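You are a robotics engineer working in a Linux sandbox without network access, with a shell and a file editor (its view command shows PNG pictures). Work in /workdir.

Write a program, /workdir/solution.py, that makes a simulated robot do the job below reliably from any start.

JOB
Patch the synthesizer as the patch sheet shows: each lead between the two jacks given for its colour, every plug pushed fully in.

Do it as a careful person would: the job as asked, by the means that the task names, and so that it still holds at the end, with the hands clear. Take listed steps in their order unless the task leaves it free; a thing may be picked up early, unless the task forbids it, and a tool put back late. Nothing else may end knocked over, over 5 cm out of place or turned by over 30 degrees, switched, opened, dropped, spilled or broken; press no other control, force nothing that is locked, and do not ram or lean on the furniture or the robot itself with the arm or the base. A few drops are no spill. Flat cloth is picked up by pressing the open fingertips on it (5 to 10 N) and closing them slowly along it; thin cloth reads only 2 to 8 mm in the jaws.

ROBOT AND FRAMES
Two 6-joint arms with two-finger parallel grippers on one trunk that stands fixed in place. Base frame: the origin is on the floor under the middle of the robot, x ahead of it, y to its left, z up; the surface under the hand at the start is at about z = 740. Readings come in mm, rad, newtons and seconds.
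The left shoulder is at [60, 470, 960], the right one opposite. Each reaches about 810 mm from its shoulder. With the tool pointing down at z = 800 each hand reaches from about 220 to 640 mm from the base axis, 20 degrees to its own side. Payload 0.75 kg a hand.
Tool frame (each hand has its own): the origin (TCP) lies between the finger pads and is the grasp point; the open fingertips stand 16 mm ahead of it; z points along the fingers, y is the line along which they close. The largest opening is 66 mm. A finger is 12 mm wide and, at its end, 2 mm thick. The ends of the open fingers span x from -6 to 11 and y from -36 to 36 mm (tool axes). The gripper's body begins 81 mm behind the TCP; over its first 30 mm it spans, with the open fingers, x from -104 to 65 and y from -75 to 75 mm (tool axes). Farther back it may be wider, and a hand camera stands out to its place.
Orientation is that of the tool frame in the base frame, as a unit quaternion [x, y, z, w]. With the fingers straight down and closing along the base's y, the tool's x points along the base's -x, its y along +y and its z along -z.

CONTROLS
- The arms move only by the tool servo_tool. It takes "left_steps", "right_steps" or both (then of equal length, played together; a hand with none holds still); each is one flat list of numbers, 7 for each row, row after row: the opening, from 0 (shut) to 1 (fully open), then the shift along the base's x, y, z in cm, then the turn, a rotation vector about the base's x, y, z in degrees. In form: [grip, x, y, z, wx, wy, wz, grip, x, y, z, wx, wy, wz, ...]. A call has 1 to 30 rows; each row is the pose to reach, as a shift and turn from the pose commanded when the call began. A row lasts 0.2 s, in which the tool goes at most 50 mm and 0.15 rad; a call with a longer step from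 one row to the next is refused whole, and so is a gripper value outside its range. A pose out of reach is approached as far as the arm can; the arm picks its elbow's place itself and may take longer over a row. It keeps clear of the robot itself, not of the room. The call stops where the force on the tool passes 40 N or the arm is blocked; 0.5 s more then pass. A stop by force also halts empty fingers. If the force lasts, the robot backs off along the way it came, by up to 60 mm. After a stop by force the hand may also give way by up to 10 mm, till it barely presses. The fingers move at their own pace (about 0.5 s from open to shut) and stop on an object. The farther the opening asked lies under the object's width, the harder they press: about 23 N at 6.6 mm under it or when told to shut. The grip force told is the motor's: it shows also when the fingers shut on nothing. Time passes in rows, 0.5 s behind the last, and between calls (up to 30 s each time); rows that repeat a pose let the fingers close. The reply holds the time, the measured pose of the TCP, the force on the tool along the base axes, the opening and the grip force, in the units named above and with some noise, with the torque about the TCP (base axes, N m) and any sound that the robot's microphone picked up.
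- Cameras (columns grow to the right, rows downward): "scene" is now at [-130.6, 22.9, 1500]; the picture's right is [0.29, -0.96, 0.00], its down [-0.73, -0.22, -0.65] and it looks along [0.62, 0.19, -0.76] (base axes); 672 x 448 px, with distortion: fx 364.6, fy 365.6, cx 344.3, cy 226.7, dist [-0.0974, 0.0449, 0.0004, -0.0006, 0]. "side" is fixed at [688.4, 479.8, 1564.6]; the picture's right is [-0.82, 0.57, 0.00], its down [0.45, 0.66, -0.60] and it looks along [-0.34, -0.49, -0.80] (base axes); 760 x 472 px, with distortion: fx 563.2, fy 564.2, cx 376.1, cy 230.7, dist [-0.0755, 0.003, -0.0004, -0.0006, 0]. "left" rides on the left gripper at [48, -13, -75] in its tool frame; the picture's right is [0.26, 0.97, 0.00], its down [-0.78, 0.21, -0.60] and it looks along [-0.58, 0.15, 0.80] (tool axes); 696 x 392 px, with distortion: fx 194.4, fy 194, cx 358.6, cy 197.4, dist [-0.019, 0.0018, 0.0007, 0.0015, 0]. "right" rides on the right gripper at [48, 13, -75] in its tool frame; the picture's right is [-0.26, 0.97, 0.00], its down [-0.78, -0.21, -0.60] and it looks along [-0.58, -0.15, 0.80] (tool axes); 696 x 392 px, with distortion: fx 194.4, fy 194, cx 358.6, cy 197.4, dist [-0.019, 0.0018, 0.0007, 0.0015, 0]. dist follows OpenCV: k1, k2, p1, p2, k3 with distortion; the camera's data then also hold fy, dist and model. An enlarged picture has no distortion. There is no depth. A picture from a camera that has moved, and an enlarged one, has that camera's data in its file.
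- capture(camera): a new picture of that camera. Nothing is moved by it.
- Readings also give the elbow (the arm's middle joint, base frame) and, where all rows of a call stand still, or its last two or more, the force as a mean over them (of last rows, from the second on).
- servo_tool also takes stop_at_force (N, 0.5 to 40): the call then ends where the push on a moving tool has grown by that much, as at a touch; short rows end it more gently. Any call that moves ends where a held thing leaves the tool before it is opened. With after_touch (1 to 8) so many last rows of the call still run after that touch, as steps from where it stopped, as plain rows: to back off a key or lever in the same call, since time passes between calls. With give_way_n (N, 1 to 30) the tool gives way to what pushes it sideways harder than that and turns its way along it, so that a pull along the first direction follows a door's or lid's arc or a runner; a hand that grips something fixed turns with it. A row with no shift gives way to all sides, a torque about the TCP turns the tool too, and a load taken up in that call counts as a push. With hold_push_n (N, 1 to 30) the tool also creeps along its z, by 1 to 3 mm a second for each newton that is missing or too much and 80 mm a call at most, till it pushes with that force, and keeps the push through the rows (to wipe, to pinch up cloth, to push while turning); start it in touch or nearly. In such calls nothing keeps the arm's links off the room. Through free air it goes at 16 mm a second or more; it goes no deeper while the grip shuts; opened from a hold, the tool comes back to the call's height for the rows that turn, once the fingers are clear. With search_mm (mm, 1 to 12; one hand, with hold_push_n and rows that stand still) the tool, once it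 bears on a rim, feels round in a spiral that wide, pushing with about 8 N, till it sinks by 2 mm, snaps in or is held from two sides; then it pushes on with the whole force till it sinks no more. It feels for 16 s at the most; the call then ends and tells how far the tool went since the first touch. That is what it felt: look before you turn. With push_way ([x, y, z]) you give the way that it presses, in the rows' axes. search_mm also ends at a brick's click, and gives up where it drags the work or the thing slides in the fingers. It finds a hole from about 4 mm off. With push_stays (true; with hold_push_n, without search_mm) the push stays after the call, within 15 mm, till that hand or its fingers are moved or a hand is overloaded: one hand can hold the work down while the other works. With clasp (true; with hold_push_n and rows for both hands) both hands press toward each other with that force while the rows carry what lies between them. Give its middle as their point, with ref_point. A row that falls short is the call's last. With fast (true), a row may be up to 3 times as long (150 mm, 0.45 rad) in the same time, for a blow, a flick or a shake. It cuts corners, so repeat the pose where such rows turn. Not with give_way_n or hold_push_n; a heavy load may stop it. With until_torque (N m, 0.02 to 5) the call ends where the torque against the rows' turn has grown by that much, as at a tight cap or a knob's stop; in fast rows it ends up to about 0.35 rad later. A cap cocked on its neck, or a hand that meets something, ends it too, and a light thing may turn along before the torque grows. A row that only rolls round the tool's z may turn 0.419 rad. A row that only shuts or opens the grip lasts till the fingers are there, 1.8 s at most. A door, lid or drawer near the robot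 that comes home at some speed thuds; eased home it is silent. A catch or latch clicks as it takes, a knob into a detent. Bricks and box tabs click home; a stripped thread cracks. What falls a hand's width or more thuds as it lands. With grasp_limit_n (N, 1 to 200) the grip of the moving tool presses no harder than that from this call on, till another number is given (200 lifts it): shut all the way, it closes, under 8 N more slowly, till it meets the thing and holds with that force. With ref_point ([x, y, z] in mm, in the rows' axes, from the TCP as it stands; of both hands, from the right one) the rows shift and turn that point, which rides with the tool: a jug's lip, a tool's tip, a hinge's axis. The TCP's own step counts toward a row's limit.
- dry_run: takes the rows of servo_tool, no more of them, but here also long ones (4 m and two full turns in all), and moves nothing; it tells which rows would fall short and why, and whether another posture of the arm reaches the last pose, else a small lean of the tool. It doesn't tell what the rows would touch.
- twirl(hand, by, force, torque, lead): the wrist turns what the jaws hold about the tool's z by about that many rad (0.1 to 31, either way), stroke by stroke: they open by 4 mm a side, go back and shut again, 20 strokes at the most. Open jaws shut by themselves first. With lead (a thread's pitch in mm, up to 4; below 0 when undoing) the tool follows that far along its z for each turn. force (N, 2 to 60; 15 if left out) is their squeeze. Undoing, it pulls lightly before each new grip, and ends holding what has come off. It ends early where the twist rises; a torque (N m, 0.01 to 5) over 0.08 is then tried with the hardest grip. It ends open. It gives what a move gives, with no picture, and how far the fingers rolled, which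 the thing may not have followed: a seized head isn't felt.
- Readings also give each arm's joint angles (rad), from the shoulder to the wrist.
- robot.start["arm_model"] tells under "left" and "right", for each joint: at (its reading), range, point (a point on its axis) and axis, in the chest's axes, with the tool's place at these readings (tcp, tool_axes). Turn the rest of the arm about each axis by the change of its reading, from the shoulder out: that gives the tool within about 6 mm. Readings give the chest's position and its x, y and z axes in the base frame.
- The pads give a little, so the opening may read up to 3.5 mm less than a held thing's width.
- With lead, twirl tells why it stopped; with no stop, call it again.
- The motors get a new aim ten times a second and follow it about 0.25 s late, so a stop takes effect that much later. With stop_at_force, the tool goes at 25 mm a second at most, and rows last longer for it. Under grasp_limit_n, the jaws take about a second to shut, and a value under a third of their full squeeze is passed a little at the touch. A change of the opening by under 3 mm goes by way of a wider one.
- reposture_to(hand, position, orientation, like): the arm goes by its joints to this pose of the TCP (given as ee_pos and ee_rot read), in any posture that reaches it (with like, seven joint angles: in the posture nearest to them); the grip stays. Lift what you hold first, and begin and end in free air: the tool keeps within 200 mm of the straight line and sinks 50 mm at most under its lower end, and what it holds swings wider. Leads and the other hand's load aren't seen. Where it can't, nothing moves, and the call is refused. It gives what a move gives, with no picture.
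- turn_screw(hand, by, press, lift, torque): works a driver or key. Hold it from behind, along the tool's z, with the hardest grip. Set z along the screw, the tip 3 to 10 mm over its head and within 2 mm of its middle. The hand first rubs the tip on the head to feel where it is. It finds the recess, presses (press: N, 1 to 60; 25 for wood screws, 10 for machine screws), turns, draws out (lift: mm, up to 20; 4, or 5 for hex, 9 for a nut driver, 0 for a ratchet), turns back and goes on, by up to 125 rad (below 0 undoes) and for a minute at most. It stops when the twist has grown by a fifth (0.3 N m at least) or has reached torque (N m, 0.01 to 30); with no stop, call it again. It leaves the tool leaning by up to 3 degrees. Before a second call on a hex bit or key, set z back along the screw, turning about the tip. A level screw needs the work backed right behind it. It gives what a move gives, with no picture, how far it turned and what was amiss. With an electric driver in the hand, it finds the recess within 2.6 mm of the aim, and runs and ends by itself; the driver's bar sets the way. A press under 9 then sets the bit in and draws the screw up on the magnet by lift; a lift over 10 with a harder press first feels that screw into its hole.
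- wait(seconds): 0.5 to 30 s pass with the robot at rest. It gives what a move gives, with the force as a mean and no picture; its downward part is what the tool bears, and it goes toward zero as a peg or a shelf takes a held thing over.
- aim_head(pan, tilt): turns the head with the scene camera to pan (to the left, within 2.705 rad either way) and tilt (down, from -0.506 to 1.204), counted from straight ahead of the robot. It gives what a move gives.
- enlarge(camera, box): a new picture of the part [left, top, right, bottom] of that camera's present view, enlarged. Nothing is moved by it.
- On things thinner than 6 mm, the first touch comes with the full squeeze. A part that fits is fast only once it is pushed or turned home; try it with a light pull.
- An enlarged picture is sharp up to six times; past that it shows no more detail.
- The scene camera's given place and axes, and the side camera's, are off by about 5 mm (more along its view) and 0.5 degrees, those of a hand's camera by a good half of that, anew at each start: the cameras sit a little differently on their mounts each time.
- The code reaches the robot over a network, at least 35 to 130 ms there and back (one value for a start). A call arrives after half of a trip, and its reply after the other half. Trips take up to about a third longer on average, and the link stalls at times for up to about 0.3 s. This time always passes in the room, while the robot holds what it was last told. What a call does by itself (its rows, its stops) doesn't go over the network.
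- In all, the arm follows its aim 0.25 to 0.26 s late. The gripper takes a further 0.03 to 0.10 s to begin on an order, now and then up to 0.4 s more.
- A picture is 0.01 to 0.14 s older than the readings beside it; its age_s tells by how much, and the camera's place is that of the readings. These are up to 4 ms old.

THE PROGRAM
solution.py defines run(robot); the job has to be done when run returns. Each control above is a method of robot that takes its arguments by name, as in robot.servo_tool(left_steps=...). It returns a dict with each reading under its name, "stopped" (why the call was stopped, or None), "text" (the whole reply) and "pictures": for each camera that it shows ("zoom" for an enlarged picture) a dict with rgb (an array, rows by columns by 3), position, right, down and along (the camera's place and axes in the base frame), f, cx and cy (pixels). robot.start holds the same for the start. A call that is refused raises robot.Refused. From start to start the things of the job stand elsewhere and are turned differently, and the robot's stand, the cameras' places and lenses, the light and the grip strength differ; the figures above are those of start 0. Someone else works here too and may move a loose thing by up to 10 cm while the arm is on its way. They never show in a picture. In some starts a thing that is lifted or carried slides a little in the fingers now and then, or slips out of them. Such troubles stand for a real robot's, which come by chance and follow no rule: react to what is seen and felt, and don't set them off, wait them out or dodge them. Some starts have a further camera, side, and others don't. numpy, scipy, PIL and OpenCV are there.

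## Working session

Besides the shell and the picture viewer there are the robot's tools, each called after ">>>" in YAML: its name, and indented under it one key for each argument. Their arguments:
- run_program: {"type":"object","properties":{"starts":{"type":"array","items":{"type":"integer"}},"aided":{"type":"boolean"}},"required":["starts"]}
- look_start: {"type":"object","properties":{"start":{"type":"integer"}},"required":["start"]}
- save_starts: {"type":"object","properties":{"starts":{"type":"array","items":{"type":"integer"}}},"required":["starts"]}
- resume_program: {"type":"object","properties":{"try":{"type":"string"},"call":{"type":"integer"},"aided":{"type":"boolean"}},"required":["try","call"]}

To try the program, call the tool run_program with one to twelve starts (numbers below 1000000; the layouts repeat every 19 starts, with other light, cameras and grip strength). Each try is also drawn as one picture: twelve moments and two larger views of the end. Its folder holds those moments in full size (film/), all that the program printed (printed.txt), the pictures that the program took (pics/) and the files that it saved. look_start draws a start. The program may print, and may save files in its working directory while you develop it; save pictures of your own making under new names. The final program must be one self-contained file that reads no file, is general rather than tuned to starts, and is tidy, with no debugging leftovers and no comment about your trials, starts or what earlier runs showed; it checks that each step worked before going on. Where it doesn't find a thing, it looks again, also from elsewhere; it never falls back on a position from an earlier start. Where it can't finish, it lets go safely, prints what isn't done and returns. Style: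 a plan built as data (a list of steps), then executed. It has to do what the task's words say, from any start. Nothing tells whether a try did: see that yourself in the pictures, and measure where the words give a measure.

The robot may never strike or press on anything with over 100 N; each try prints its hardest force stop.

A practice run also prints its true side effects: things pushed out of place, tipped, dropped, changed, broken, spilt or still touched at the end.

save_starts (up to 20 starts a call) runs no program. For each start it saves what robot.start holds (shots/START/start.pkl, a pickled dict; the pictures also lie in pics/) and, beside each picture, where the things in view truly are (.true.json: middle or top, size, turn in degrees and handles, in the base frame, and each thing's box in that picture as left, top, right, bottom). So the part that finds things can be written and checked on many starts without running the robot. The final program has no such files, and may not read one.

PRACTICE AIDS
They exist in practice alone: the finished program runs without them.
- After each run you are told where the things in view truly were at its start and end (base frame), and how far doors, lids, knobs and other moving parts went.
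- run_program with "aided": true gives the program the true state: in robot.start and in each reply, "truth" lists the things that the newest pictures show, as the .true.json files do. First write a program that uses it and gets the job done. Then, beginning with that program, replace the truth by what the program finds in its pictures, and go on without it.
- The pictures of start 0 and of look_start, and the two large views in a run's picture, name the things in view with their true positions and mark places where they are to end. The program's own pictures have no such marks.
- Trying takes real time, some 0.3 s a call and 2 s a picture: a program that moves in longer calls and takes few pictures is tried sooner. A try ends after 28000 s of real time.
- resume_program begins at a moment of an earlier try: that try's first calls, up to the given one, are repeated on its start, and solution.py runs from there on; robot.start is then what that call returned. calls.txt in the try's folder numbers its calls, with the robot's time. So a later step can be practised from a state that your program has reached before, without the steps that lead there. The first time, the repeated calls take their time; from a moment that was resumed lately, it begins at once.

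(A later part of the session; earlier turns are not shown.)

```bash
cd /workdir && cat src/80_job.py
```

```text
# ---------------------------------------------------------------- the job

Choice = namedtuple("Choice", "cost hand plug grasp jack")
Step = namedtuple("Step", "colour jacks ends")
TRIES = 12


class Patcher:
    def __init__(self, robot):
        self.robot = robot
        self.troubles = (Setback, robot.Refused)
        self.hands = [Hand(robot, name) for name in ("left", "right")]
        self.bench = Bench(robot)
        self.tried, self.given_up = [], None

    def let_go(self, hand):
        """Opens the fingers a little, draws them off whatever they are at and parks the hand."""
        for rise in (20, -5, 60):
            try:
                if hand.grip < RELEASE_OPENING:
                    hand.set_grip(RELEASE_OPENING)
                if hand.pose.t[2] < PANEL_Z + ARCH_HEIGHT:
                    back = -hand.pose.R[:, 2]
                    path = [hand.pose.shifted(by * back) for by in (6, 14, 24)] if hand.aim_known else [hand.pose]
                    path.append(path[-1].shifted(90 * back * [1, 1, 0] + rise * UP))
                    hand.travel(*map(hand.raised, path), pace=20)
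                hand.park()
                return
            except self.troubles as trouble:
                print(f"Drawing back: {trouble}")
                log('SETBACK let_go', trouble) #DEV
                snapshot(self) #DEV

    def attempt(self, action, subject):
        """Does one thing; whatever comes of it, the hands are clear afterwards."""
        try:
            action(subject)
        except self.troubles as trouble:
            print(f"Setback: {trouble}")
            log('SETBACK', trouble, truth(getattr(subject, 'colour', ''))) #DEV
            snapshot(self) #DEV
        for hand in self.hands:
            self.let_go(hand)

    def calibrate(self, hand):
        """Shows the panel to the hand's camera, to tie the hand's readings to the scene camera's."""
        bench, held = self.bench, held_plug(35)
        for module in ("LFO", "OSC", "CLOCK") if hand.name == "left" else ("FILTER", "ENV", "AMP"):
            jack = f"{module} OUT"
            stance = best_stance(hand, bench, held, None, jack)
            if stance:
                pose = bench.panel @ jack_axes(jack, stance.facing) @ upright(held, HOVER + [20, 0, 5])
                hand.travel(hand.raised(pose, PANEL_Z + 130), hand.raised(pose))
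                tool = hand.over_panel(hand.look(held.at(0), 2), bench.picture, bench.panel.inv() @ hand.pose, True)
                if tool:
                    hand.chain.calibrate(hand.joints, bench.panel @ tool)
                    hand.take(hand.reply)
                    log('drift', hand.name, hand.chain.shift, np.degrees(hand.chain.error[3:])) #DEV
                    return

    def review(self):
        """Looks at the panel, forgets the plugs that have left their jacks and notes those that are not home."""
        bench = self.bench
        view = bench.view_panel() or bench.find_panel()
        colours = Colours(view.rgb)
        heights = {jack: bench.seat_height(view, colours, jack) for jack in bench.seated}
        bench.seated = {jack: bench.seated[jack] for jack in heights if heights[jack] is not None}
        bench.proud = {jack: heights[jack] for jack in bench.seated if heights[jack] > 3}
        log('GONE', heights) if bench.proud or len(heights) > len(bench.seated) else None #DEV

    def viewpoints(self):
        """The cameras to look for a plug with, one after the other."""
        yield self.bench.head
        if "side" in self.robot.start["pictures"]:
            yield Eye(self.robot, "side").tied_to(self.bench.panel)
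        for hand, x in product(self.hands, (self.bench.panel.t[0], 260)):
            lookout = Pose(rotation([0, -0.5, 0]) @ hand.rest.R, [x, 0.35 * hand.rest.t[1], hand.rest.t[2]])
            hand.travel(hand.raised(lookout))
            yield Eye(self.robot, hand.name, hand.pose @ hand.mount)
            hand.park()

    def stances(self, hand, step):
        """How the hand would face each open jack of a step, if it can."""
        stances = {jack: best_stance(hand, self.bench, held_plug(35), step.colour, jack)
                   for jack in step.jacks if jack not in self.bench.seated}
        log(' stances', hand.name, {j: (round(s.cost, 1), round(np.degrees(s.facing) - 90)) for j, s in stances.items() if s}) #DEV
        return {jack: stance for jack, stance in stances.items() if stance}

    def best_choice(self, step, plugs):
        """The best way to go on with these plugs, or None; without a jack if the plug must first be laid elsewhere.

        A lead's first plug goes to the harder jack, since its second one has to be taken as it lies.
        """
        stances = {hand: self.stances(hand, step) for hand in self.hands}
        if not any(stances.values()):
            raise Setback(f"no hand can get at the jacks of the {step.colour} lead")
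        hardship = {jack: np.mean([min(own[jack].cost, 8) if jack in own else 8 for own in stances.values()])
                    for jack in step.jacks}
        choices = []
        for hand, (plug, crowding) in product(self.hands, plugs):
            doubt = 30 * crowding + 20 * max(plug.misfit - 0.45, 0)
            doubt += 2 * self.tries_at(plug, self.hands) + 5 * self.tries_at(plug, [hand])
            grasp = best_grasp(hand, self.bench, plug, PLUGGING_TILTS)
            for jack, stance in stances[hand].items() if grasp else ():
                cost = stance.cost + 0.5 * (max(hardship.values()) - hardship[jack]) + 6 * (jack == self.given_up)
                choices.append(Choice(doubt + grasp.cost + cost, hand, plug, grasp, jack))
            grasp = best_grasp(hand, self.bench, plug, MOVING_TILTS) if self.anchor(step) is None else None
            if grasp:
                choices.append(Choice(doubt + grasp.cost + 17, hand, plug, grasp, None))
        return min(choices, key=lambda choice: choice.cost, default=None)

    def anchor(self, step):
        """Where one end of a step's lead is plugged in, or None."""
        return next((self.bench.panel(JACKS[jack]) for jack in step.jacks if jack in self.bench.seated), None)

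    def tries_at(self, plug, hands):
        return sum(tried.hand in hands and np.linalg.norm(plug.middle - tried.plug.middle) < 20 for tried in self.tried)

    def choose_loose(self, step, count):
        """Looks for so many loose plugs, from one place after the other. Returns the best choice, or None."""
        doubtful = [tried.plug for tried in self.tried if tried.plug.misfit > 0.5]
        shunned = [plug for plug in doubtful if self.tries_at(plug, self.hands) > 1]
        for worst in (0.62, 0.8)[:count]:
            for eye in self.viewpoints():
                plugs = self.bench.loose_plugs(eye, step.colour, worst, shunned)
                log(' eye', eye.camera, [round(float(p.crowding), 2) for p in plugs], 'truth', truth(step.colour)) #DEV
                choice = self.best_choice(step, plugs) if plugs else None
                if choice or len(plugs) == count:
                    return choice
        return None

    def take(self, step, choice):
        """Picks the chosen plug up: (the hand, the plug in it, the jack it is meant for)."""
        if choice is None:
            self.tried.clear()
            raise Setback(f"no {step.colour} plug can be found and grasped")
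        for hand in self.hands:
            hand.park()
        _, hand, plug, grasp, jack = choice
        log(' choice', hand.name, plug.at(-11), describe(plug), 'tilt', round(tilt_of(grasp.held)), grasp.side, round(grasp.cost, 1), jack) #DEV
        self.tried.append(choice)
        tilts = [PLUGGING_TILTS] * bool(jack) + [MOVING_TILTS] * (self.anchor(step) is None)
        return hand, pick(hand, self.bench, step.colour, plug, grasp, tilts), jack

    def fetch(self, step):
        """Takes a loose plug; or, to begin anew, one that stands proud or whose other end can't be got in."""
        bench = self.bench
        standing = sorted((jack for jack in step.jacks if jack in bench.seated), key=lambda jack: jack in bench.proud)
        stuck = standing and (standing[-1] in bench.proud or len(self.tried) >= 4)
        choice = None if stuck else self.choose_loose(step, 2 - len(standing))
        if choice or not standing:
            return self.take(step, choice)
        jack = self.given_up = standing[-1]
        log('UNPLUG', jack) #DEV
        plug = Plug(bench.panel(JACKS[jack]) + bench.proud.get(jack, 0) * UP, -UP)
        self.tried.clear()
        del bench.seated[jack]
        try:
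            return self.take(step, self.best_choice(step, [Loose(plug, 0)]))
        except self.troubles:
            bench.seated[jack] = step.colour
            raise

    def hoisted(self, hand):
        """The pose, in front of the synthesizer, at which a lead hangs free from the hand."""
        x, y, z = self.bench.panel.inv()(hand.pose.t)
        place = self.bench.panel([x, np.clip(y, TABLE_EDGE_Y + 70, -140), z])
        return hand.raised(Pose(hand.pose.R, [max(place[0], 290), *place[1:]]), TABLE_Z + 310)

    def lay_down(self, hand, held, step):
        anchor = self.anchor(step)
        takers = [taker for taker in self.hands if self.stances(taker, step)] or self.hands
        pose = best_resting_place(hand, self.bench, held, takers, anchor)
        if pose is None:
            raise Setback("there is no place to lay the plug")
        log(' lay down', pose(held.middle), describe(held.moved(pose))) #DEV
        path = [hand.raised(pose, TABLE_Z + 90)]
        if anchor is None:
            path = [self.hoisted(hand), hand.raised(laying_start(pose, held)), *path]
        hand.travel(hand.raised(hand.pose, PANEL_Z + 70), *path, pace=20)
        hand.move(pose, pace=10)

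    def carry(self, insertion, step):
        """Brings the plug over its jack. A lead's free end is first set down in front of the synthesizer."""
        hand, x = insertion.hand, JACKS[insertion.jack][0]
        hover, near = insertion.pose(HOVER), hand.raised(insertion.pose(HOVER + [-35, 0, 15]))
        if self.anchor(step) is None:
            between = np.mean([JACKS[jack][0] for jack in step.jacks])
            landing = self.bench.panel([np.clip(between, x - 50, x + 50), -170, 0])
            over = hand.raised(Pose(hover.R, landing), TABLE_Z + 300)
            path = [self.hoisted(hand), over, over, over, hand.raised(over.shifted(-70 * UP))]
        else:
            path = [hand.raised(hand.pose.toward(near, 0.3), near.t[2])]
        hand.travel(*path, near, hover, pace=20)

    def plug_in(self, step):
        """Plugs one more end of a lead in, or lays it where that can be done."""
        bench = self.bench
        hand, held, jack = self.fetch(step)
        stance = jack and best_stance(hand, bench, held, step.colour, jack)
        if stance:
            insertion = Insertion(hand, bench, step.colour, jack, held, stance.facing)
            try:
                self.carry(insertion, step)
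                insertion.run()
                bench.seated[jack] = step.colour
                self.tried.clear()
                return
            except self.troubles as trouble:
                print(f"At {jack}: {trouble}")
                log('SETBACK insertion', trouble, truth(step.colour)) #DEV
                snapshot(self) #DEV
                held = insertion.held
        if hand.holds_plug():
            self.lay_down(hand, held, step)

    def done(self, step):
        return len(set(step.jacks) & set(self.bench.seated) - set(self.bench.proud)) >= step.ends

    def carry_out(self, plan):
        """Works on the first step that the panel doesn't show done, till no such step has a try left."""
        tries = dict.fromkeys(plan, TRIES)
        while step := next((step for step in plan if tries[step] and not self.done(step)), None):
            log('STEP', step, clock()) #DEV
            tries[step] -= 1
            self.attempt(self.plug_in, step)
            self.review()


def make_plan(patch):
    """The steps in order: leads by their outputs from left to right, so that no plug bars the way to a later jack."""
    order = sorted(patch, key=lambda colour: min(JACKS[jack][0] for jack in patch[colour]))
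    return [Step(colour, patch[colour], ends) for colour in order for ends in (1, 2)]


def run(robot):
    patcher = Patcher(robot)
    plan = []
    try:
        for hand in patcher.hands:
            hand.park()
        patcher.bench.find_panel()
        plan = make_plan(patcher.bench.read_patch())
        for hand in patcher.hands:
            patcher.attempt(patcher.calibrate, hand)
        patcher.carry_out(plan)
    except patcher.troubles as trouble:
        print(f"Giving up: {trouble}")
    patched = [step.colour for step in plan if step.ends == 2 and patcher.done(step)]
    missing = [colour for colour in HUES if colour not in patched]
    print("Not patched: " + ", ".join(missing) if missing else "Every lead is patched.")
```

```bash
cd /workdir && cat src/55_bench.py src/60_grasp.py
```

```text
# ---------------------------------------------------------------- the bench, as the cameras show it

Loose = namedtuple("Loose", "plug crowding")


class Eye:
    """A camera that stands still for now, where the robot reads it or at a pose that is better known."""

    def __init__(self, robot, camera, pose=None):
        self.robot, self.camera = robot, camera
        self.view = View(robot.capture(camera=camera)["pictures"][camera])
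        self.view.pose = pose or self.view.pose

    def look(self, point, width):
        """A picture round a point, about this wide there."""
        zoom = self.view.size[0] / self.view.scale_at(point) / width
        view = enlarged(self.robot, self.camera, self.view.size, self.view.project(point), np.clip(zoom, 1.2, 6))
        view.pose = self.view.pose
        return view

    def tied_to(self, panel):
        """The same camera, shifted so that it sees the panel where the scene camera does."""
        seen, likeness = spot(self.view, self.view.grey, drawn_panel, PANEL_HALF + 10, [panel], PANEL_HALF + 50)
        log('  tied', panel.t - seen.t, round(likeness, 2)) #DEV
        if likeness > 0.4:
            self.view.pose = self.view.pose.shifted(panel.t - seen.t)
        return self


def hand_points(opening):
    """Points on the hand's surface, and how far each lies from the fingertips."""
    def span(a, b):
        return np.linspace(a, b, int(abs(b - a) / 14) + 2)

    points = []
    for z in np.r_[16:-30:-6, -30:-77:-12]:
        x0, x1, y0, y1 = (np.interp(z, FINGER_SECTIONS[:, 0], column) for column in FINGER_SECTIONS.T[1:])
        points += [(x, side * (y + opening / 2), z) for x, y, side in product(span(x0, x1), (y0, y1), (1, -1))]
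    for block in HAND_BLOCKS:
        points += product(*(span(*ends) for ends in block))
    points = np.array(points)
    return points, np.hypot(points[:, 0], points[:, 2] - 16)


HAND_POINTS = {opening: hand_points(opening) for opening in (PICK_OPENING, RELEASE_OPENING)}


def gap_to_posts(points, posts):
    """Each point's distance from the nearest upright block, given as x, y, half its width and depth, and its top."""
    posts = np.array(posts, float)[:, None]
    beyond = np.concatenate([np.abs(points[:, :2] - posts[..., :2]) - posts[..., 2:4],
                             points[:, 2:] - posts[..., 4:]], -1)
    return (np.linalg.norm(np.maximum(beyond, 0), axis=-1) + np.minimum(beyond.max(-1), 0)).min(0)


class Bench:
    """Where the synthesizer, the sheet and the leads are, which jacks hold a plug, and which of those stand proud."""

    def __init__(self, robot):
        self.robot = robot
        self.panel = self.picture = self.diagram = self.head = None
        self.overview = self.leads = None
        self.seated, self.proud = {}, {}

    def turn_head(self, pan):
        self.robot.aim_head(pan=pan, tilt=0.9)
        self.head = Eye(self.robot, "scene")

    def find_panel(self):
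        """Finds the panel anew; the first time, it keeps a picture of it to know it by."""
        for pan in (0.0, 0.4, -0.4):
            self.turn_head(pan)
            self.panel, likeness = spot_panel(self.head.look(TABLE_MIDDLE + [0, 500 * pan, 0], 1000))
            view = self.view_panel() if likeness > 0.4 else None
            if view:
                return view
        raise Setback("the synthesizer is not in view")

    def view_panel(self):
        """Updates the panel's pose. Returns a picture whose pose is in the panel's axes, or None if it is gone."""
        view = self.head.look(self.panel.t, 440)
        camera = self.panel.inv() @ view.pose
        picture = drawn_panel(PRINT_SCALE) if self.picture is None else self.picture
        change, agree = track_panel(view, Pose(), camera, picture, np.array([5, 5, 8, 0.5, 0.5, 2]), (12, 4, 3),
                                    Colours(view.rgb).leads(margin=2))
        log('  panel agree', agree, change.t) #DEV
        if agree < 12:
            return None
        self.panel = level_panel(view, change @ camera)
        view.pose = change @ camera
        if self.picture is None:
            grid = view.project(panel_grid(PRINT_SCALE)).astype(np.float32)
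            self.picture = cv2.remap(view.grey, grid, None, cv2.INTER_CUBIC)
        return view

    def read_patch(self):
        patch = {}
        for aside, width in ((0, 700), (-150, 700), (150, 700), (0, 1000)):
            found, diagram = read_sheet(self.head.look(self.panel([aside, 220, 90]), width))
            if len(found) > len(patch):
                patch, self.diagram = found, diagram
            if len(patch) == len(HUES):
                break
        return patch

    def seat_height(self, view, colours, jack):
        """How far the plug in a jack stands out above its seat, or None if it isn't there."""
        colour = self.seated[jack]
        home = Plug(JACKS[jack], -UP)
        hidden = colours.leads(but=colour)
        spine = view.project(home.at(np.linspace(-BODY, -8, 10)))
        if sample((colours.mask(colour) | hidden).astype(np.float32), spine).mean() < 0.6:
            return None
        to_camera = view.pose.inv()
        plug = fit_plug(view, colours.cover(colour), home.moved(to_camera), to_camera.R[:, 1],
                        [0.02, 0.5, 4, 1, 0.1], hidden).moved(view.pose)
        log('  seat', jack, plug.shoulder - JACKS[jack], round(plug.misfit, 2)) #DEV
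        return plug.shoulder[2] if plug.misfit < 0.6 else 0.0

    def level_under(self, view, pixel):
        """The heights of what may carry a thing that shows at a pixel."""
        x, y, _ = self.panel.inv()(view.on_level(pixel, PANEL_Z + PLUG_HALF)[0])
        gap = max(abs(x) - SYNTH_HALF[0], abs(y) - SYNTH_HALF[1])
        return [PANEL_Z] * int(gap < 5) + [TABLE_Z] * int(gap > -15)

    def loose_plugs(self, eye, colour, worst, shunned):
        """The plugs of a colour that a camera shows outside the jacks, other than the shunned ones."""
        wide = eye.look(TABLE_MIDDLE, 1150)
        colours = Colours(wide.rgb)
        if eye is self.head:
            self.overview, self.leads = wide, colours.leads().astype(np.float32)
        cover = colours.cover(colour)
        foot = 25 - DIAGRAM_RISE
        sheet = self.diagram([[-230, foot, 0], [230, foot, 0], [230, 100, 0], [-230, 100, 0]])
        cv2.fillConvexPoly(cover, np.clip(wide.project(sheet), -9999, 9999).astype(np.int32), 0)
        broad = int(24 * wide.scale_at(TABLE_MIDDLE))
        cover[cv2.dilate(cv2.blur(cover, (broad, broad)), np.ones((broad + 3,) * 2)) > 0.85] = 0
        standing = [Plug(self.panel(JACKS[jack]), -UP) for jack in self.seated if self.seated[jack] == colour]

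        found, views = [], []
        for pixel, _ in plug_shapes(cover, wide.scale_at(TABLE_MIDDLE), 10):
            place = wide.on_level(pixel, TABLE_Z + 15)[0]
            if (len(found) + len(standing) >= 2 or len(views) == 4 or place[0] > self.diagram.t[0] - 60
                    or abs(place[1]) > 520 or any(view.inside(view.project(place), 70) for view in views)):
                continue
            view = eye.look(place, 290)
            views.append(view)
            found += self.plugs_in(view, colour, standing + shunned + [loose.plug for loose in found], worst)
        return sorted(found, key=lambda loose: loose.plug.misfit)[:2 - len(standing)]

    def plugs_in(self, view, colour, known, worst):
        """The resting plugs of a colour in a close picture, other than the known ones."""
        colours = Colours(view.rgb)
        cover, hidden = colours.cover(colour), colours.leads(but=colour)
        leads = colours.leads(margin=0).astype(np.float32)
        scale = view.scale_at(view.on_level(view.size / 2, TABLE_Z + 15)[0])
        flanks = np.array(list(product([0], [-16, -13, -10, -7.5, 7.5, 10, 13, 16], range(-22, -6, 2))))
        found = []

        def is_new(pixel):
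            return all(np.linalg.norm(view.project(plug.middle) - pixel) > 8 * scale
                       for plug in known + [loose.plug for loose in found])

        for pixel, way in plug_shapes(cover, scale):
            if is_new(pixel) and view.inside(pixel, 20 * scale):
                plug = min((resting_plug(view, cover, hidden, pixel, way, level)
                            for level in self.level_under(view, pixel)), key=lambda plug: plug.misfit)
                log('  cand', plug.at(-11), describe(plug), round(plug.misfit, 2)) if plug.misfit < 0.9 else None #DEV
                if plug.misfit < worst and plug.way[2] < 0.25 and is_new(view.project(plug.middle)):
                    frame = Pose(axes(plug.way, view.pose.t - plug.middle), plug.shoulder)
                    found.append(Loose(plug, sample(leads, view.project(frame(flanks))).mean()))
        return found

    def litter(self, place, radius):
        """The share of the table round a place that leads cover."""
        points = panel_grid(0.5, (radius, radius)) + [*place[:2], TABLE_Z + 3]
        return sample(self.leads, self.overview.project(points)).mean()

    def tangle(self, pose, plugged):
        """A cost for the hand's body coming near the cables that arch between these jacks."""
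        points, spans = HAND_POINTS[RELEASE_OPENING]
        posts = [(*place[:2], 0, 0, ARCH_HEIGHT) for a, b in product(plugged, repeat=2) if plugged[a] == plugged[b]
                 for place in np.linspace(JACKS[a], (JACKS[a] + JACKS[b]) / 2, 6)]
        gap = gap_to_posts((self.panel.inv() @ pose)(points[spans > 90]), posts).min()
        return (max(45 - gap, 0) / 15) ** 2

    def clearance(self, hand, pose, opening):
        """How much room a hand has at a pose, beyond what its errors need."""
        points, spans = HAND_POINTS[opening]
        points = pose(points)
        posts = [(0, 0, *SYNTH_HALF, 0)] + [(x, KNOB_Y, 9, 9, 16) for x in MODULE_X]
        posts += [(*JACKS[jack][:2], PLUG_HALF, PLUG_HALF, BODY + TAIL) for jack in self.seated]
        back = max(self.panel.t[0], pose.t[0]) + 40
        gaps = np.min([gap_to_posts(self.panel.inv()(points), posts),
                       gap_to_posts(points - hand.chain.shift, ROBOT_POSTS),
                       points[:, 2] - TABLE_Z - 30 * ((spans > 80) & (np.abs(points[:, 1]) > 350)),
                       (points - [back, 0, TABLE_Z]) @ [-np.cos(SHEET_LEAN), 0, np.sin(SHEET_LEAN)]], axis=0)
        return ((gaps - np.interp(spans, [8, 50, 200], [-2.3, 4, 17])) / (0.2 + spans / 150)).min()
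# ---------------------------------------------------------------- choosing grasps and stances

Grasp = namedtuple("Grasp", "cost held side")
Stance = namedtuple("Stance", "cost facing")

ACROSS = np.array([0.0, 1.0, 0.0])
TOWARD_CAMERA = unit([0.45, 0.0, -0.89])
HOVER = np.array([-10.0, 0.0, 24.0])
GRIP_POINT, GRIP_ALONG = np.array([1.0, 0.0, 11.8]), 15.0

# A held plug's tilt from the tool's x toward its z, in degrees. At the first ones the hand can
# plug it in while its camera sees the jack; the others only serve to lay it down elsewhere.
PLUGGING_TILTS = (35, 30, 40, 45)
MOVING_TILTS = (35, 25, 15, 5, -5, -15, 55, 180, 195, 210)


def held_plug(tilt, roll=0):
    """A plug in the tool's axes, as deep between the fingertips as a table allows them when they roll round it."""
    way = np.array([np.cos(np.radians(tilt)), 0, np.sin(np.radians(tilt))])
    up = np.sign(way[0]) * np.array([way[2], 0, -way[0]])
    depth = min((corner - GRIP_POINT) @ up for corner in FINGER_EDGES[2]) + PLUG_HALF
    return Plug(GRIP_POINT + (depth - abs(roll) / 6) * up + GRIP_ALONG * way, way)


def tilt_of(held):
    return np.degrees(np.arctan2(held.way[2], held.way[0]))


def grasp_pose(held, side, plug, back=0.0):
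    """The tool's pose with a plug where it is to be held, closing along side; or so far back from there."""
    R = axes(plug.way, side) @ axes(held.way, ACROSS).T
    return Pose(R, plug.middle + R @ (back * TOWARD_CAMERA - held.middle))


def level_side(held, plug):
    return np.sign(held.way[0]) * unit(np.cross(plug.way - [1e-3, 0, 0], UP))


def awkwardness(hand, bench, poses, opening):
    """A cost for going to the last of these poses through the others; infinite where the hand can't."""
    ease = np.inf
    for pose in poses[::-1]:
        ease = min(ease, hand.chain.ease(pose))
        if ease < 0.7:
            return np.inf
    clearance = min(bench.clearance(hand, pose, opening) for pose in poses)
    return 3 / ease ** 2 + max(10 - clearance, 0) ** 2 / 25 if clearance > 0 else np.inf


def best_grasp(hand, bench, plug, tilts, rolls=None, near=None):
    """The easiest grasp of a plug, if need be one that is turned little from the pose near; or None."""
    flat = plug.way[2] > -0.3
    best = Grasp(np.inf, None, None)
    for tilt, roll in product(tilts, rolls or sorted(range(-18, 19, 6) if flat else range(-165, 181, 15), key=abs)):
        held = held_plug(tilt, roll * flat)
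        side = rotation(np.radians(roll) * plug.way) @ level_side(held, plug)
        poses = [grasp_pose(held, side, plug, back) for back in (60, 25, 0)]
        cost = min(abs(tilt - 35) / 7, 4 + abs(tilt - 35) / 50) + (side[2] / (0.12 if flat else 0.5)) ** 2
        cost += near.turn_to(poses[0]) / 20 if near else 0
        if cost < best.cost and poses[0].R[2, 2] < -0.3:
            cost += awkwardness(hand, bench, poses, PICK_OPENING)
            best = min(best, Grasp(cost, held, side), key=lambda grasp: grasp.cost)
    return best if best.held else None


def upright(held, tip):
    """The tool's pose, facing along x, with its plug pointing down and the plug's tip at a place."""
    R = axes(-UP, [1, 0, 0]) @ axes(held.way, UP).T
    return Pose(R, tip - R @ held.tip)


def jack_axes(jack, facing):
    return Pose(rotation(facing * UP), JACKS[jack])


def best_stance(hand, bench, held, colour, jack):
    """The easiest way to face a jack with a held plug, as an angle in the panel's axes; or None."""
    if not 22 < tilt_of(held) < 54:
        return None
    stances = []
    for aside in range(-70, 71, 5):
        frame = bench.panel @ jack_axes(jack, np.radians(90 + aside))
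        poses = [frame @ upright(held, tip) for tip in (HOVER, -PIN * UP)]
        cost = (aside / 35) ** 2 + awkwardness(hand, bench, poses, RELEASE_OPENING)
        if cost < np.inf:
            cost += bench.tangle(poses[-1], {**bench.seated, jack: colour})
        stances.append(Stance(cost, np.radians(90 + aside)))
    return min(stances) if min(stances).cost < np.inf else None


def laying_start(pose, held):
    """Where a hanging lead has to begin, so that it is laid out behind its plug on the way to a pose."""
    return pose.shifted(-150 * pose.R @ held.way + 285 * UP)


def best_resting_place(hand, bench, held, takers, anchor):
    """The pose in which to lay a held plug down so that one of the takers can grasp it for plugging, or None.

    anchor is where the lead's other end is plugged in, if it is.
    """
    best = (np.inf, None)
    for x, y, angle in product(range(-350, 351, 50), range(-240, -119, 30), np.radians(range(0, 360, 45))):
        plug = Plug([x, y, TABLE_Z + PLUG_HALF - PANEL_Z], heading(angle)).moved(bench.panel)
        cost = 40 * bench.litter(plug.middle, 35) + 15 * bench.litter(plug.at(-110), 60)
        cost += max(300 - plug.middle[0], 0) / 10
        if anchor is None:
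            ends = np.array([y, y - 220 * np.sin(angle)])
            cost += max(ends.max() + 140, 0) / 15 + max(TABLE_EDGE_Y + 50 - ends.min(), 0) / 5
        else:
            away = (plug.shoulder - anchor) * [1, 1, 0]
            cost += ((np.linalg.norm(away) - 125) / 20) ** 2 + (angle_between(away, plug.way) / 20) ** 2
            plug = Plug(plug.shoulder + 6 * UP, plug.way - 0.8 * UP)
        if cost < min(best[0], 15):
            pose = grasp_pose(held, level_side(held, plug), plug).shifted(3 * UP)
            cost += awkwardness(hand, bench, [pose.shifted(80 * UP), pose], PICK_OPENING)
            cost += 6 * (anchor is None and hand.chain.ease(laying_start(pose, held)) < 0.5)
            if cost < best[0]:
                rolls = [0] if anchor is None else [0, -30, 30]
                grasps = [best_grasp(taker, bench, plug, [35], rolls) for taker in takers]
                cost += 2 * min((grasp.cost for grasp in grasps if grasp), default=np.inf)
                best = min(best, (cost, pose), key=lambda place: place[0])
    return best[1]
```

```bash
cd /workdir && cat src/65_pick.py src/70_insert.py src/45_arm.py
```

```text
# ---------------------------------------------------------------- picking a plug up

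class Approach:
    """Brings the open fingers round a resting plug, looking after each move.

    tilts holds the sets of tilts to choose another grasp from, the preferred set first.
    """

    def __init__(self, hand, bench, colour, plug, grasp, tilts):
        self.hand, self.bench, self.colour, self.grasp, self.tilts = hand, bench, colour, grasp, tilts
        self.planned = self.found = plug
        self.floor = -np.inf

    def levelled(self, middle):
        """A plug like the found one, round a middle; one that lies nearly flat is taken to lie flat."""
        way = unit(self.found.way * [1, 1, self.found.way[2] < -0.2])
        return Plug(middle + way * BODY / 2, way)

    def pose(self, back):
        return grasp_pose(self.grasp.held, self.grasp.side, self.levelled(self.found.middle), back)

    def look(self, far=False):
        hand = self.hand
        guess = self.found.moved(hand.pose.inv())
        sight = Sight(hand, self.colour, guess.middle, 2.2 if far else 3)
        seen = sight.search(guess, 30) if far else sight.plug(guess)
        if seen is None:
            raise Setback(f"the {self.colour} plug is not where it was")
        self.raw = seen #DEV
        found = sight.tempered(seen, guess, 0.4 if far else 1).moved(hand.pose)
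        ray = found.middle - hand.pose(hand.mount.t)
        log(' found', found.middle - self.found.middle, describe(found), describe(seen.moved(hand.pose)), round(found.misfit, 2)) if far else None #DEV
        self.found = found.moved(Pose(t=ray / ray[2] * max(self.floor - found.middle[2], 0)))

    def grasp_stands(self):
        """Chooses the grasp anew if the plug lies otherwise than planned. Returns whether the hand is turned for it."""
        hand, planned = self.hand, self.planned
        shift = (self.found.middle - planned.middle) * [1, 1, 0]
        astray = np.linalg.norm(shift) > 16 or min(hand.chain.ease(self.pose(back)) for back in (0, 20)) < 0.4
        way = self.levelled(planned.middle).way
        if astray or angle_between(way, planned.way) > 10:
            rise = resting_height(way) - resting_height(planned.way)
            self.planned = self.levelled(planned.middle + astray * shift + rise * UP)
            grasps = (best_grasp(hand, self.bench, self.planned, tilts, near=hand.pose) for tilts in self.tilts)
            self.grasp = next(filter(None, grasps), None)
            if self.grasp is None:
                raise Setback(f"the {hand.name} hand has no room at the {self.colour} plug")
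            log(' regrasp', astray, describe(self.planned), round(tilt_of(self.grasp.held)), self.grasp.side, round(self.grasp.cost, 1), round(hand.pose.turn_to(self.pose(0)))) #DEV
        return hand.pose.turn_to(self.pose(0)) < 22

    def step(self, backs, limits):
        """Moves on toward the plug and looks. Returns the miss as a share of its limits: aside, deep and along."""
        hand, held = self.hand, self.grasp.held
        hand.move(*map(self.pose, backs), pace=4 + backs[-1] / 4)
        if backs[-1] == 0 and hand.touches():
            self.floor = min(hand.pose(held.middle)[2] + 0.5, self.found.middle[2] + 6)
        self.look()
        target = self.pose(backs[-1])
        miss = (hand.pose.inv()(target(held.middle)) - held.middle) @ axes(held.way, ACROSS)
        log(' back', backs[-1], 'miss', miss, 'tilt', round(tilt_of(self.raw), 1), round(np.degrees(self.raw.way[1]), 1), 'fit', round(self.raw.misfit, 2), 'F', hand.force, 'z', round(self.found.middle[2], 1)) #DEV
        return max(*np.abs(miss) / limits, hand.pose.turn_to(target) / 9)

    def draw_near(self):
        hand, hover = self.hand, self.pose(60)
        hand.grip = LOOK_OPENING
        hand.travel(hand.raised(hover, hover.t[2] + 90), hover)
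        self.look(far=True)
        miss = np.inf
        for allowed in (1, 1, 1, 1, 2, 2, 2, 2):
            if not self.grasp_stands():
                hand.travel(hand.raised(hand.pose, self.pose(45).t[2]), self.pose(55), pace=15)
                self.look(far=True)
                miss = np.inf
            elif miss < allowed and hand.pose.turn_to(self.pose(0)) < 9 * allowed:
                return
            else:
                hand.grip = PICK_OPENING
                miss = self.step([20], [3, 6, 5])
        raise Setback(f"the fingers do not come to rest over the {self.colour} plug")

    def run(self):
        """Returns the plug between the fingers, in the tool's axes."""
        hand, backs = self.hand, [13, 0]
        self.draw_near()
        for allowed in (1, 1, 1.4, 2, 2):
            if self.step(backs, [3, 2.8, 2]) < allowed:
                if hand.force[2] > 1.5 * TOUCH_FORCE:
                    hand.move(hand.pose.shifted(0.5 * UP), strain=0)
                return self.found.moved(hand.pose.inv())
            backs = [7, 0] if hand.touches() else [0]
        raise Setback(f"the fingers do not come to rest round the {self.colour} plug")


def pick(hand, bench, colour, plug, grasp, tilts):
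    """Grasps a plug under the hand camera's eye and lifts it. Returns it in the tool's axes."""
    seen = Approach(hand, bench, colour, plug, grasp, tilts).run()
    hand.set_grip(0)
    log(' closed', hand.opening, hand.force) #DEV
    if not hand.holds_plug():
        raise Setback(f"the fingers did not close on the {colour} plug alone")
    hand.move(hand.pose.shifted(19 * UP), hand.raised(hand.pose, hand.pose.t[2] + 50), pace=10)
    return check_held(hand, colour, Plug(seen.shoulder * [1, 0, 1], seen.way * [1, 0, 1]))


def check_held(hand, colour, held, sight=None):
    """The held plug, as known so far and as the hand's camera shows it now."""
    if not hand.holds_plug():
        raise Setback(f"the {colour} plug slipped out of the fingers")
    sight = sight or Sight(hand, colour, held.middle, 3)
    seen, unmoved = sight.plug(held), sight.fit(held, [0.01, 0.3, 0.3, 0.3, 0.01])
    if seen is None:
        log(' held unseen', round(unmoved.misfit, 2)) #DEV
        return held
    log(' held', seen.at(-GRIP_ALONG) - GRIP_POINT, 'tip', seen.tip, 'tilt', round(tilt_of(seen), 1), round(np.degrees(seen.way[1]), 1), 'fit', round(seen.misfit, 2), round(unmoved.misfit, 2), 'w', hand.opening) #DEV
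    if seen.misfit < 0.6 * unmoved.misfit:
        return sight.tempered(seen, held)
    return sight.tempered(seen, held, 0.5) if seen.misfit < 1.1 * unmoved.misfit else unmoved
# ---------------------------------------------------------------- plugging in

# The strokes with which the tip feels for the hole: from and to, the way the hand faces, and how far aside.
STROKES = [(0.5, 4.5, 0.0), (-3.5, 1.5, 0.0), (-2.0, 4.0, 1.1), (-2.0, 4.0, -1.1)]


class Insertion:
    """Brings a held plug into a jack. Places are in the jack's axes: x the way the hand faces, z up."""

    def __init__(self, hand, bench, colour, jack, held, facing):
        self.hand, self.bench, self.colour, self.jack, self.held = hand, bench, colour, jack, held
        self.on_panel = jack_axes(jack, facing)
        self.frame = bench.panel @ self.on_panel

    def pose(self, tip):
        return self.frame @ upright(self.held, np.array(tip, float))

    def tip(self):
        return self.frame.inv()(self.hand.pose(self.held.tip))

    def sight(self, rough):
        """Sees the plug and the panel in one picture, which ties the jack to the arm's readings."""
        hand = self.hand
        sight = Sight(hand, self.colour, self.held.at(0), 2)
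        self.held = check_held(hand, self.colour, self.held, sight)
        guess = self.on_panel @ self.frame.inv() @ hand.pose
        tool = hand.over_panel(sight.view, self.bench.picture, guess, rough)
        before = self.tip() #DEV
        if tool is None or np.linalg.norm(tool.t - guess.t) > 30:
            log(' lost', tool and tool.t - guess.t) #DEV
            return False
        self.frame = hand.pose @ tool.inv() @ self.on_panel
        log(' tip', before, '->', self.tip(), truth(self.colour)) #DEV
        return True

    def line_up(self):
        for aside in (0, 12, -12):
            if aside:
                self.hand.move(self.pose(HOVER + [0, aside, 8]))
            if self.sight(rough=True):
                break
        else:
            raise Setback("the hand's camera does not find the panel")
        for _ in range(3):
            if not 20 < tilt_of(self.held) < 56:
                raise Setback(f"the {self.colour} plug turned in the fingers")
            self.hand.move(self.pose([0, 0, 7]))
            if self.sight(rough=False) and np.linalg.norm(self.tip() - 7 * UP) < 4:
                return
        raise Setback(f"the {self.colour} plug does not come to rest over its jack")

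    def press(self, tip, force):
        self.hand.press(self.pose(tip), self.held.tip, -force * self.frame.R[:, 2])
        log('  press', np.array(tip), force, '->', self.tip(), self.hand.force, self.hand.heard) #DEV
        if not self.hand.holds_plug():
            raise Setback(f"the {self.colour} plug slipped out of the fingers")

    def sinks(self):
        """Whether the pin goes on down where it is."""
        tip = self.tip()
        self.press([*tip[:2], -8], 2)
        return self.tip()[2] < max(min(tip[2] - 1.2, -3), -5)

    def stroke(self, start, end, aside):
        """Sets the tip on the panel and slides it forward. Returns whether it dropped into the jack."""
        place = np.array([start, aside])
        for height in (3.0, 2.0):
            self.hand.move(self.pose([*place, height]))
            log('  lower', self.tip(), self.hand.force) #DEV
        self.press([*(1.5 * place - 0.5 * self.tip()[:2]), -2], 0.5)
        level, stride = 0.0, 1.5
        for _ in range(9):
            tip = self.tip()
            if tip[2] < level - 1.1:
                if self.sinks():
                    return True
                level = self.tip()[2]
            if tip[0] > end or stride > 4:
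                break
            level = min(max(level, tip[2]), 0.6)
            self.press([tip[0] + stride, 1.5 * aside - 0.5 * tip[1], min(tip[2], level) - 0.2], 2.5)
            stride = 1.5 if self.tip()[0] > tip[0] + 0.5 else stride + 1
        return False

    def push(self):
        """Pushes harder and harder till the plug snaps home. Returns whether it did."""
        hand = self.hand
        hand.heard, middle = "", self.tip()[:2]
        for force in (7, 12, 16, 20, 24, 28):
            self.press([*middle, np.clip(self.tip()[2] - 2, -PIN - 1, -8)], force)
            if "snap" in hand.heard or self.tip()[2] > -4:
                break
        home = "snap" in hand.heard or self.tip()[2] < 1 - PIN
        if home:
            self.press([*middle, self.tip()[2] - 1], 10)
        hand.press(hand.pose, self.held.tip, -UP)
        return home

    def run(self):
        for _ in range(3):
            self.line_up()
            if any(self.stroke(*stroke) for stroke in STROKES) and self.push():
                return
            self.hand.move(self.pose([*self.tip()[:2], 10]), self.pose(HOVER))
        raise Setback(f"the {self.colour} plug does not go into its jack")
# ---------------------------------------------------------------- arm kinematics

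class Chain:
    """The six moving joints of an arm."""

    def __init__(self, start, name):
        model = {key: np.array(value, float) for key, value in start["arm_model"][name].items()}
        chest = Pose(np.transpose(start["chest axes"]), start["chest position"])
        self.moving = np.flatnonzero(np.abs(model["axis"]).sum(1) > 0.5)
        self.rest, self.range = model["at"][self.moving], model["range"][self.moving]
        self.points = chest(model["point"][self.moving])
        self.axes = unit(model["axis"][self.moving]) @ chest.R.T
        self.tool = chest @ Pose(axes(model["tool_axes"][2], model["tool_axes"][0]), model["tcp"])
        self.links = np.linalg.norm(self.points[[1, 4]] - self.points[2], axis=1)
        self.error, self.shift = np.zeros(6), np.zeros(3)

    def calibrate(self, joints, seen):
        """Makes the chain agree with a seen pose of the tool, by errors of the wrist's joints and a shift."""
        miss, J = self.miss(joints, seen)
        wrist = J[3:, 3:]
        self.error[3:] = np.linalg.solve(wrist.T @ wrist + 30 ** 2 * np.eye(3), wrist.T @ miss[3:])
        self.shift = seen.t - self.pose(joints).t
        self.points, self.tool = self.points + self.shift, self.tool.shifted(self.shift)

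    def forward(self, joints):
        """The tool's pose, and a point on each joint's axis with that axis."""
        R, t = np.eye(3), np.zeros(3)
        points, turned = np.empty((6, 3)), np.empty((6, 3))
        for i, angle in enumerate(joints + self.error - self.rest):
            points[i], turned[i] = R @ self.points[i] + t, R @ self.axes[i]
            R = R @ rotation(self.axes[i] * angle)
            t = points[i] - R @ self.points[i]
        return Pose(R, t) @ self.tool, points, turned

    def pose(self, joints):
        return self.forward(joints)[0]

    def miss(self, joints, target):
        """What the tool lacks to a target, a radian counted as 200 mm, and how each joint changes that."""
        pose, points, turned = self.forward(joints)
        miss = np.r_[target.t - pose.t, 200 * rotvec(target.R @ pose.R.T)]
        return miss, np.hstack([np.cross(turned, pose.t - points), 200 * turned]).T

    def arm_angles(self, wrist):
        """The bearing of the wrist from the shoulder, the upper arm's dip and the elbow's bend; None out of reach."""
        reach = wrist - self.points[1]
        span = np.linalg.norm(reach)
        upper, fore = self.links
        if not 100 < span < upper + fore - 3:
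            return None
        rise = np.arccos((upper ** 2 + span ** 2 - fore ** 2) / (2 * upper * span))
        bend = np.arccos((span ** 2 - upper ** 2 - fore ** 2) / (2 * upper * fore))
        return np.array([np.arctan2(reach[1], reach[0]) * self.axes[0, 2], -np.arcsin(reach[2] / span) - rise, bend])

    def wrist(self, pose):
        return (pose @ self.tool.inv())(self.points[4])

    def solve(self, target, near=None):
        """The joint angles that reach a pose, the rolls continuing those of near; None out of reach."""
        angles = self.arm_angles(self.wrist(target))
        if angles is None:
            return None
        joints = np.r_[self.rest[:3] + angles - self.arm_angles(self.points[4]), 0, 0, 0] - self.error
        straight, _, turned = self.forward(joints)
        frame = axes(turned[3], turned[4])
        M = frame.T @ target.R @ straight.R.T @ frame
        joints[3:] += (np.arctan2(M[0, 2], -M[1, 2]), np.arccos(np.clip(M[2, 2], -1, 1)),
                       np.arctan2(M[2, 0], M[2, 1]) * np.sign(turned[5] @ turned[3]))
        if near is not None:
            joints -= 2 * np.pi * np.round((joints - near) / (2 * np.pi))
        miss, J = self.miss(joints, target)
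        return joints + np.linalg.solve(J.T @ J + 4 * np.eye(6), J.T @ miss)

    def room(self, joints):
        """How far the joints are from their nearest limit."""
        return np.minimum(joints - self.range[:, 0], self.range[:, 1] - joints).min()

    def ease(self, pose):
        """How freely the arm moves at a pose: 1 leaves just enough for corrections, 0 is out of reach."""
        joints = self.solve(pose)
        if joints is None:
            return 0.0
        spare = self.links.sum() - np.linalg.norm(self.wrist(pose) - self.points[1])
        return max(min(self.room(joints) / 0.15, (joints[4] - 0.1) / 0.12, spare / 22), 0.0)

    def strain(self, joints, point, force):
        """By how much the aims must lead the joints for a point of the tool to push with a force."""
        tool, points, turned = self.forward(joints)
        return np.cross(turned, tool(point) - points) @ force / 1000 / STIFFNESS

    def friction(self, joints):
        """How far each joint sags under its aim, and the band round that within which it sticks (rad)."""
        tool, points, turned = self.forward(joints)
        masses = np.array([0.2 * points[1] + 0.8 * points[2], (points[2] + points[4]) / 2, tool([0, 0, -110])])
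        levers = np.cross(turned[:, None], masses - points[:, None])[..., 2]
        load = 0.008 * (levers * (np.arange(6)[:, None] < [2, 3, 6])).sum(1)
        return SAG * load, BAND + BAND_GROWTH * np.abs(load)
```

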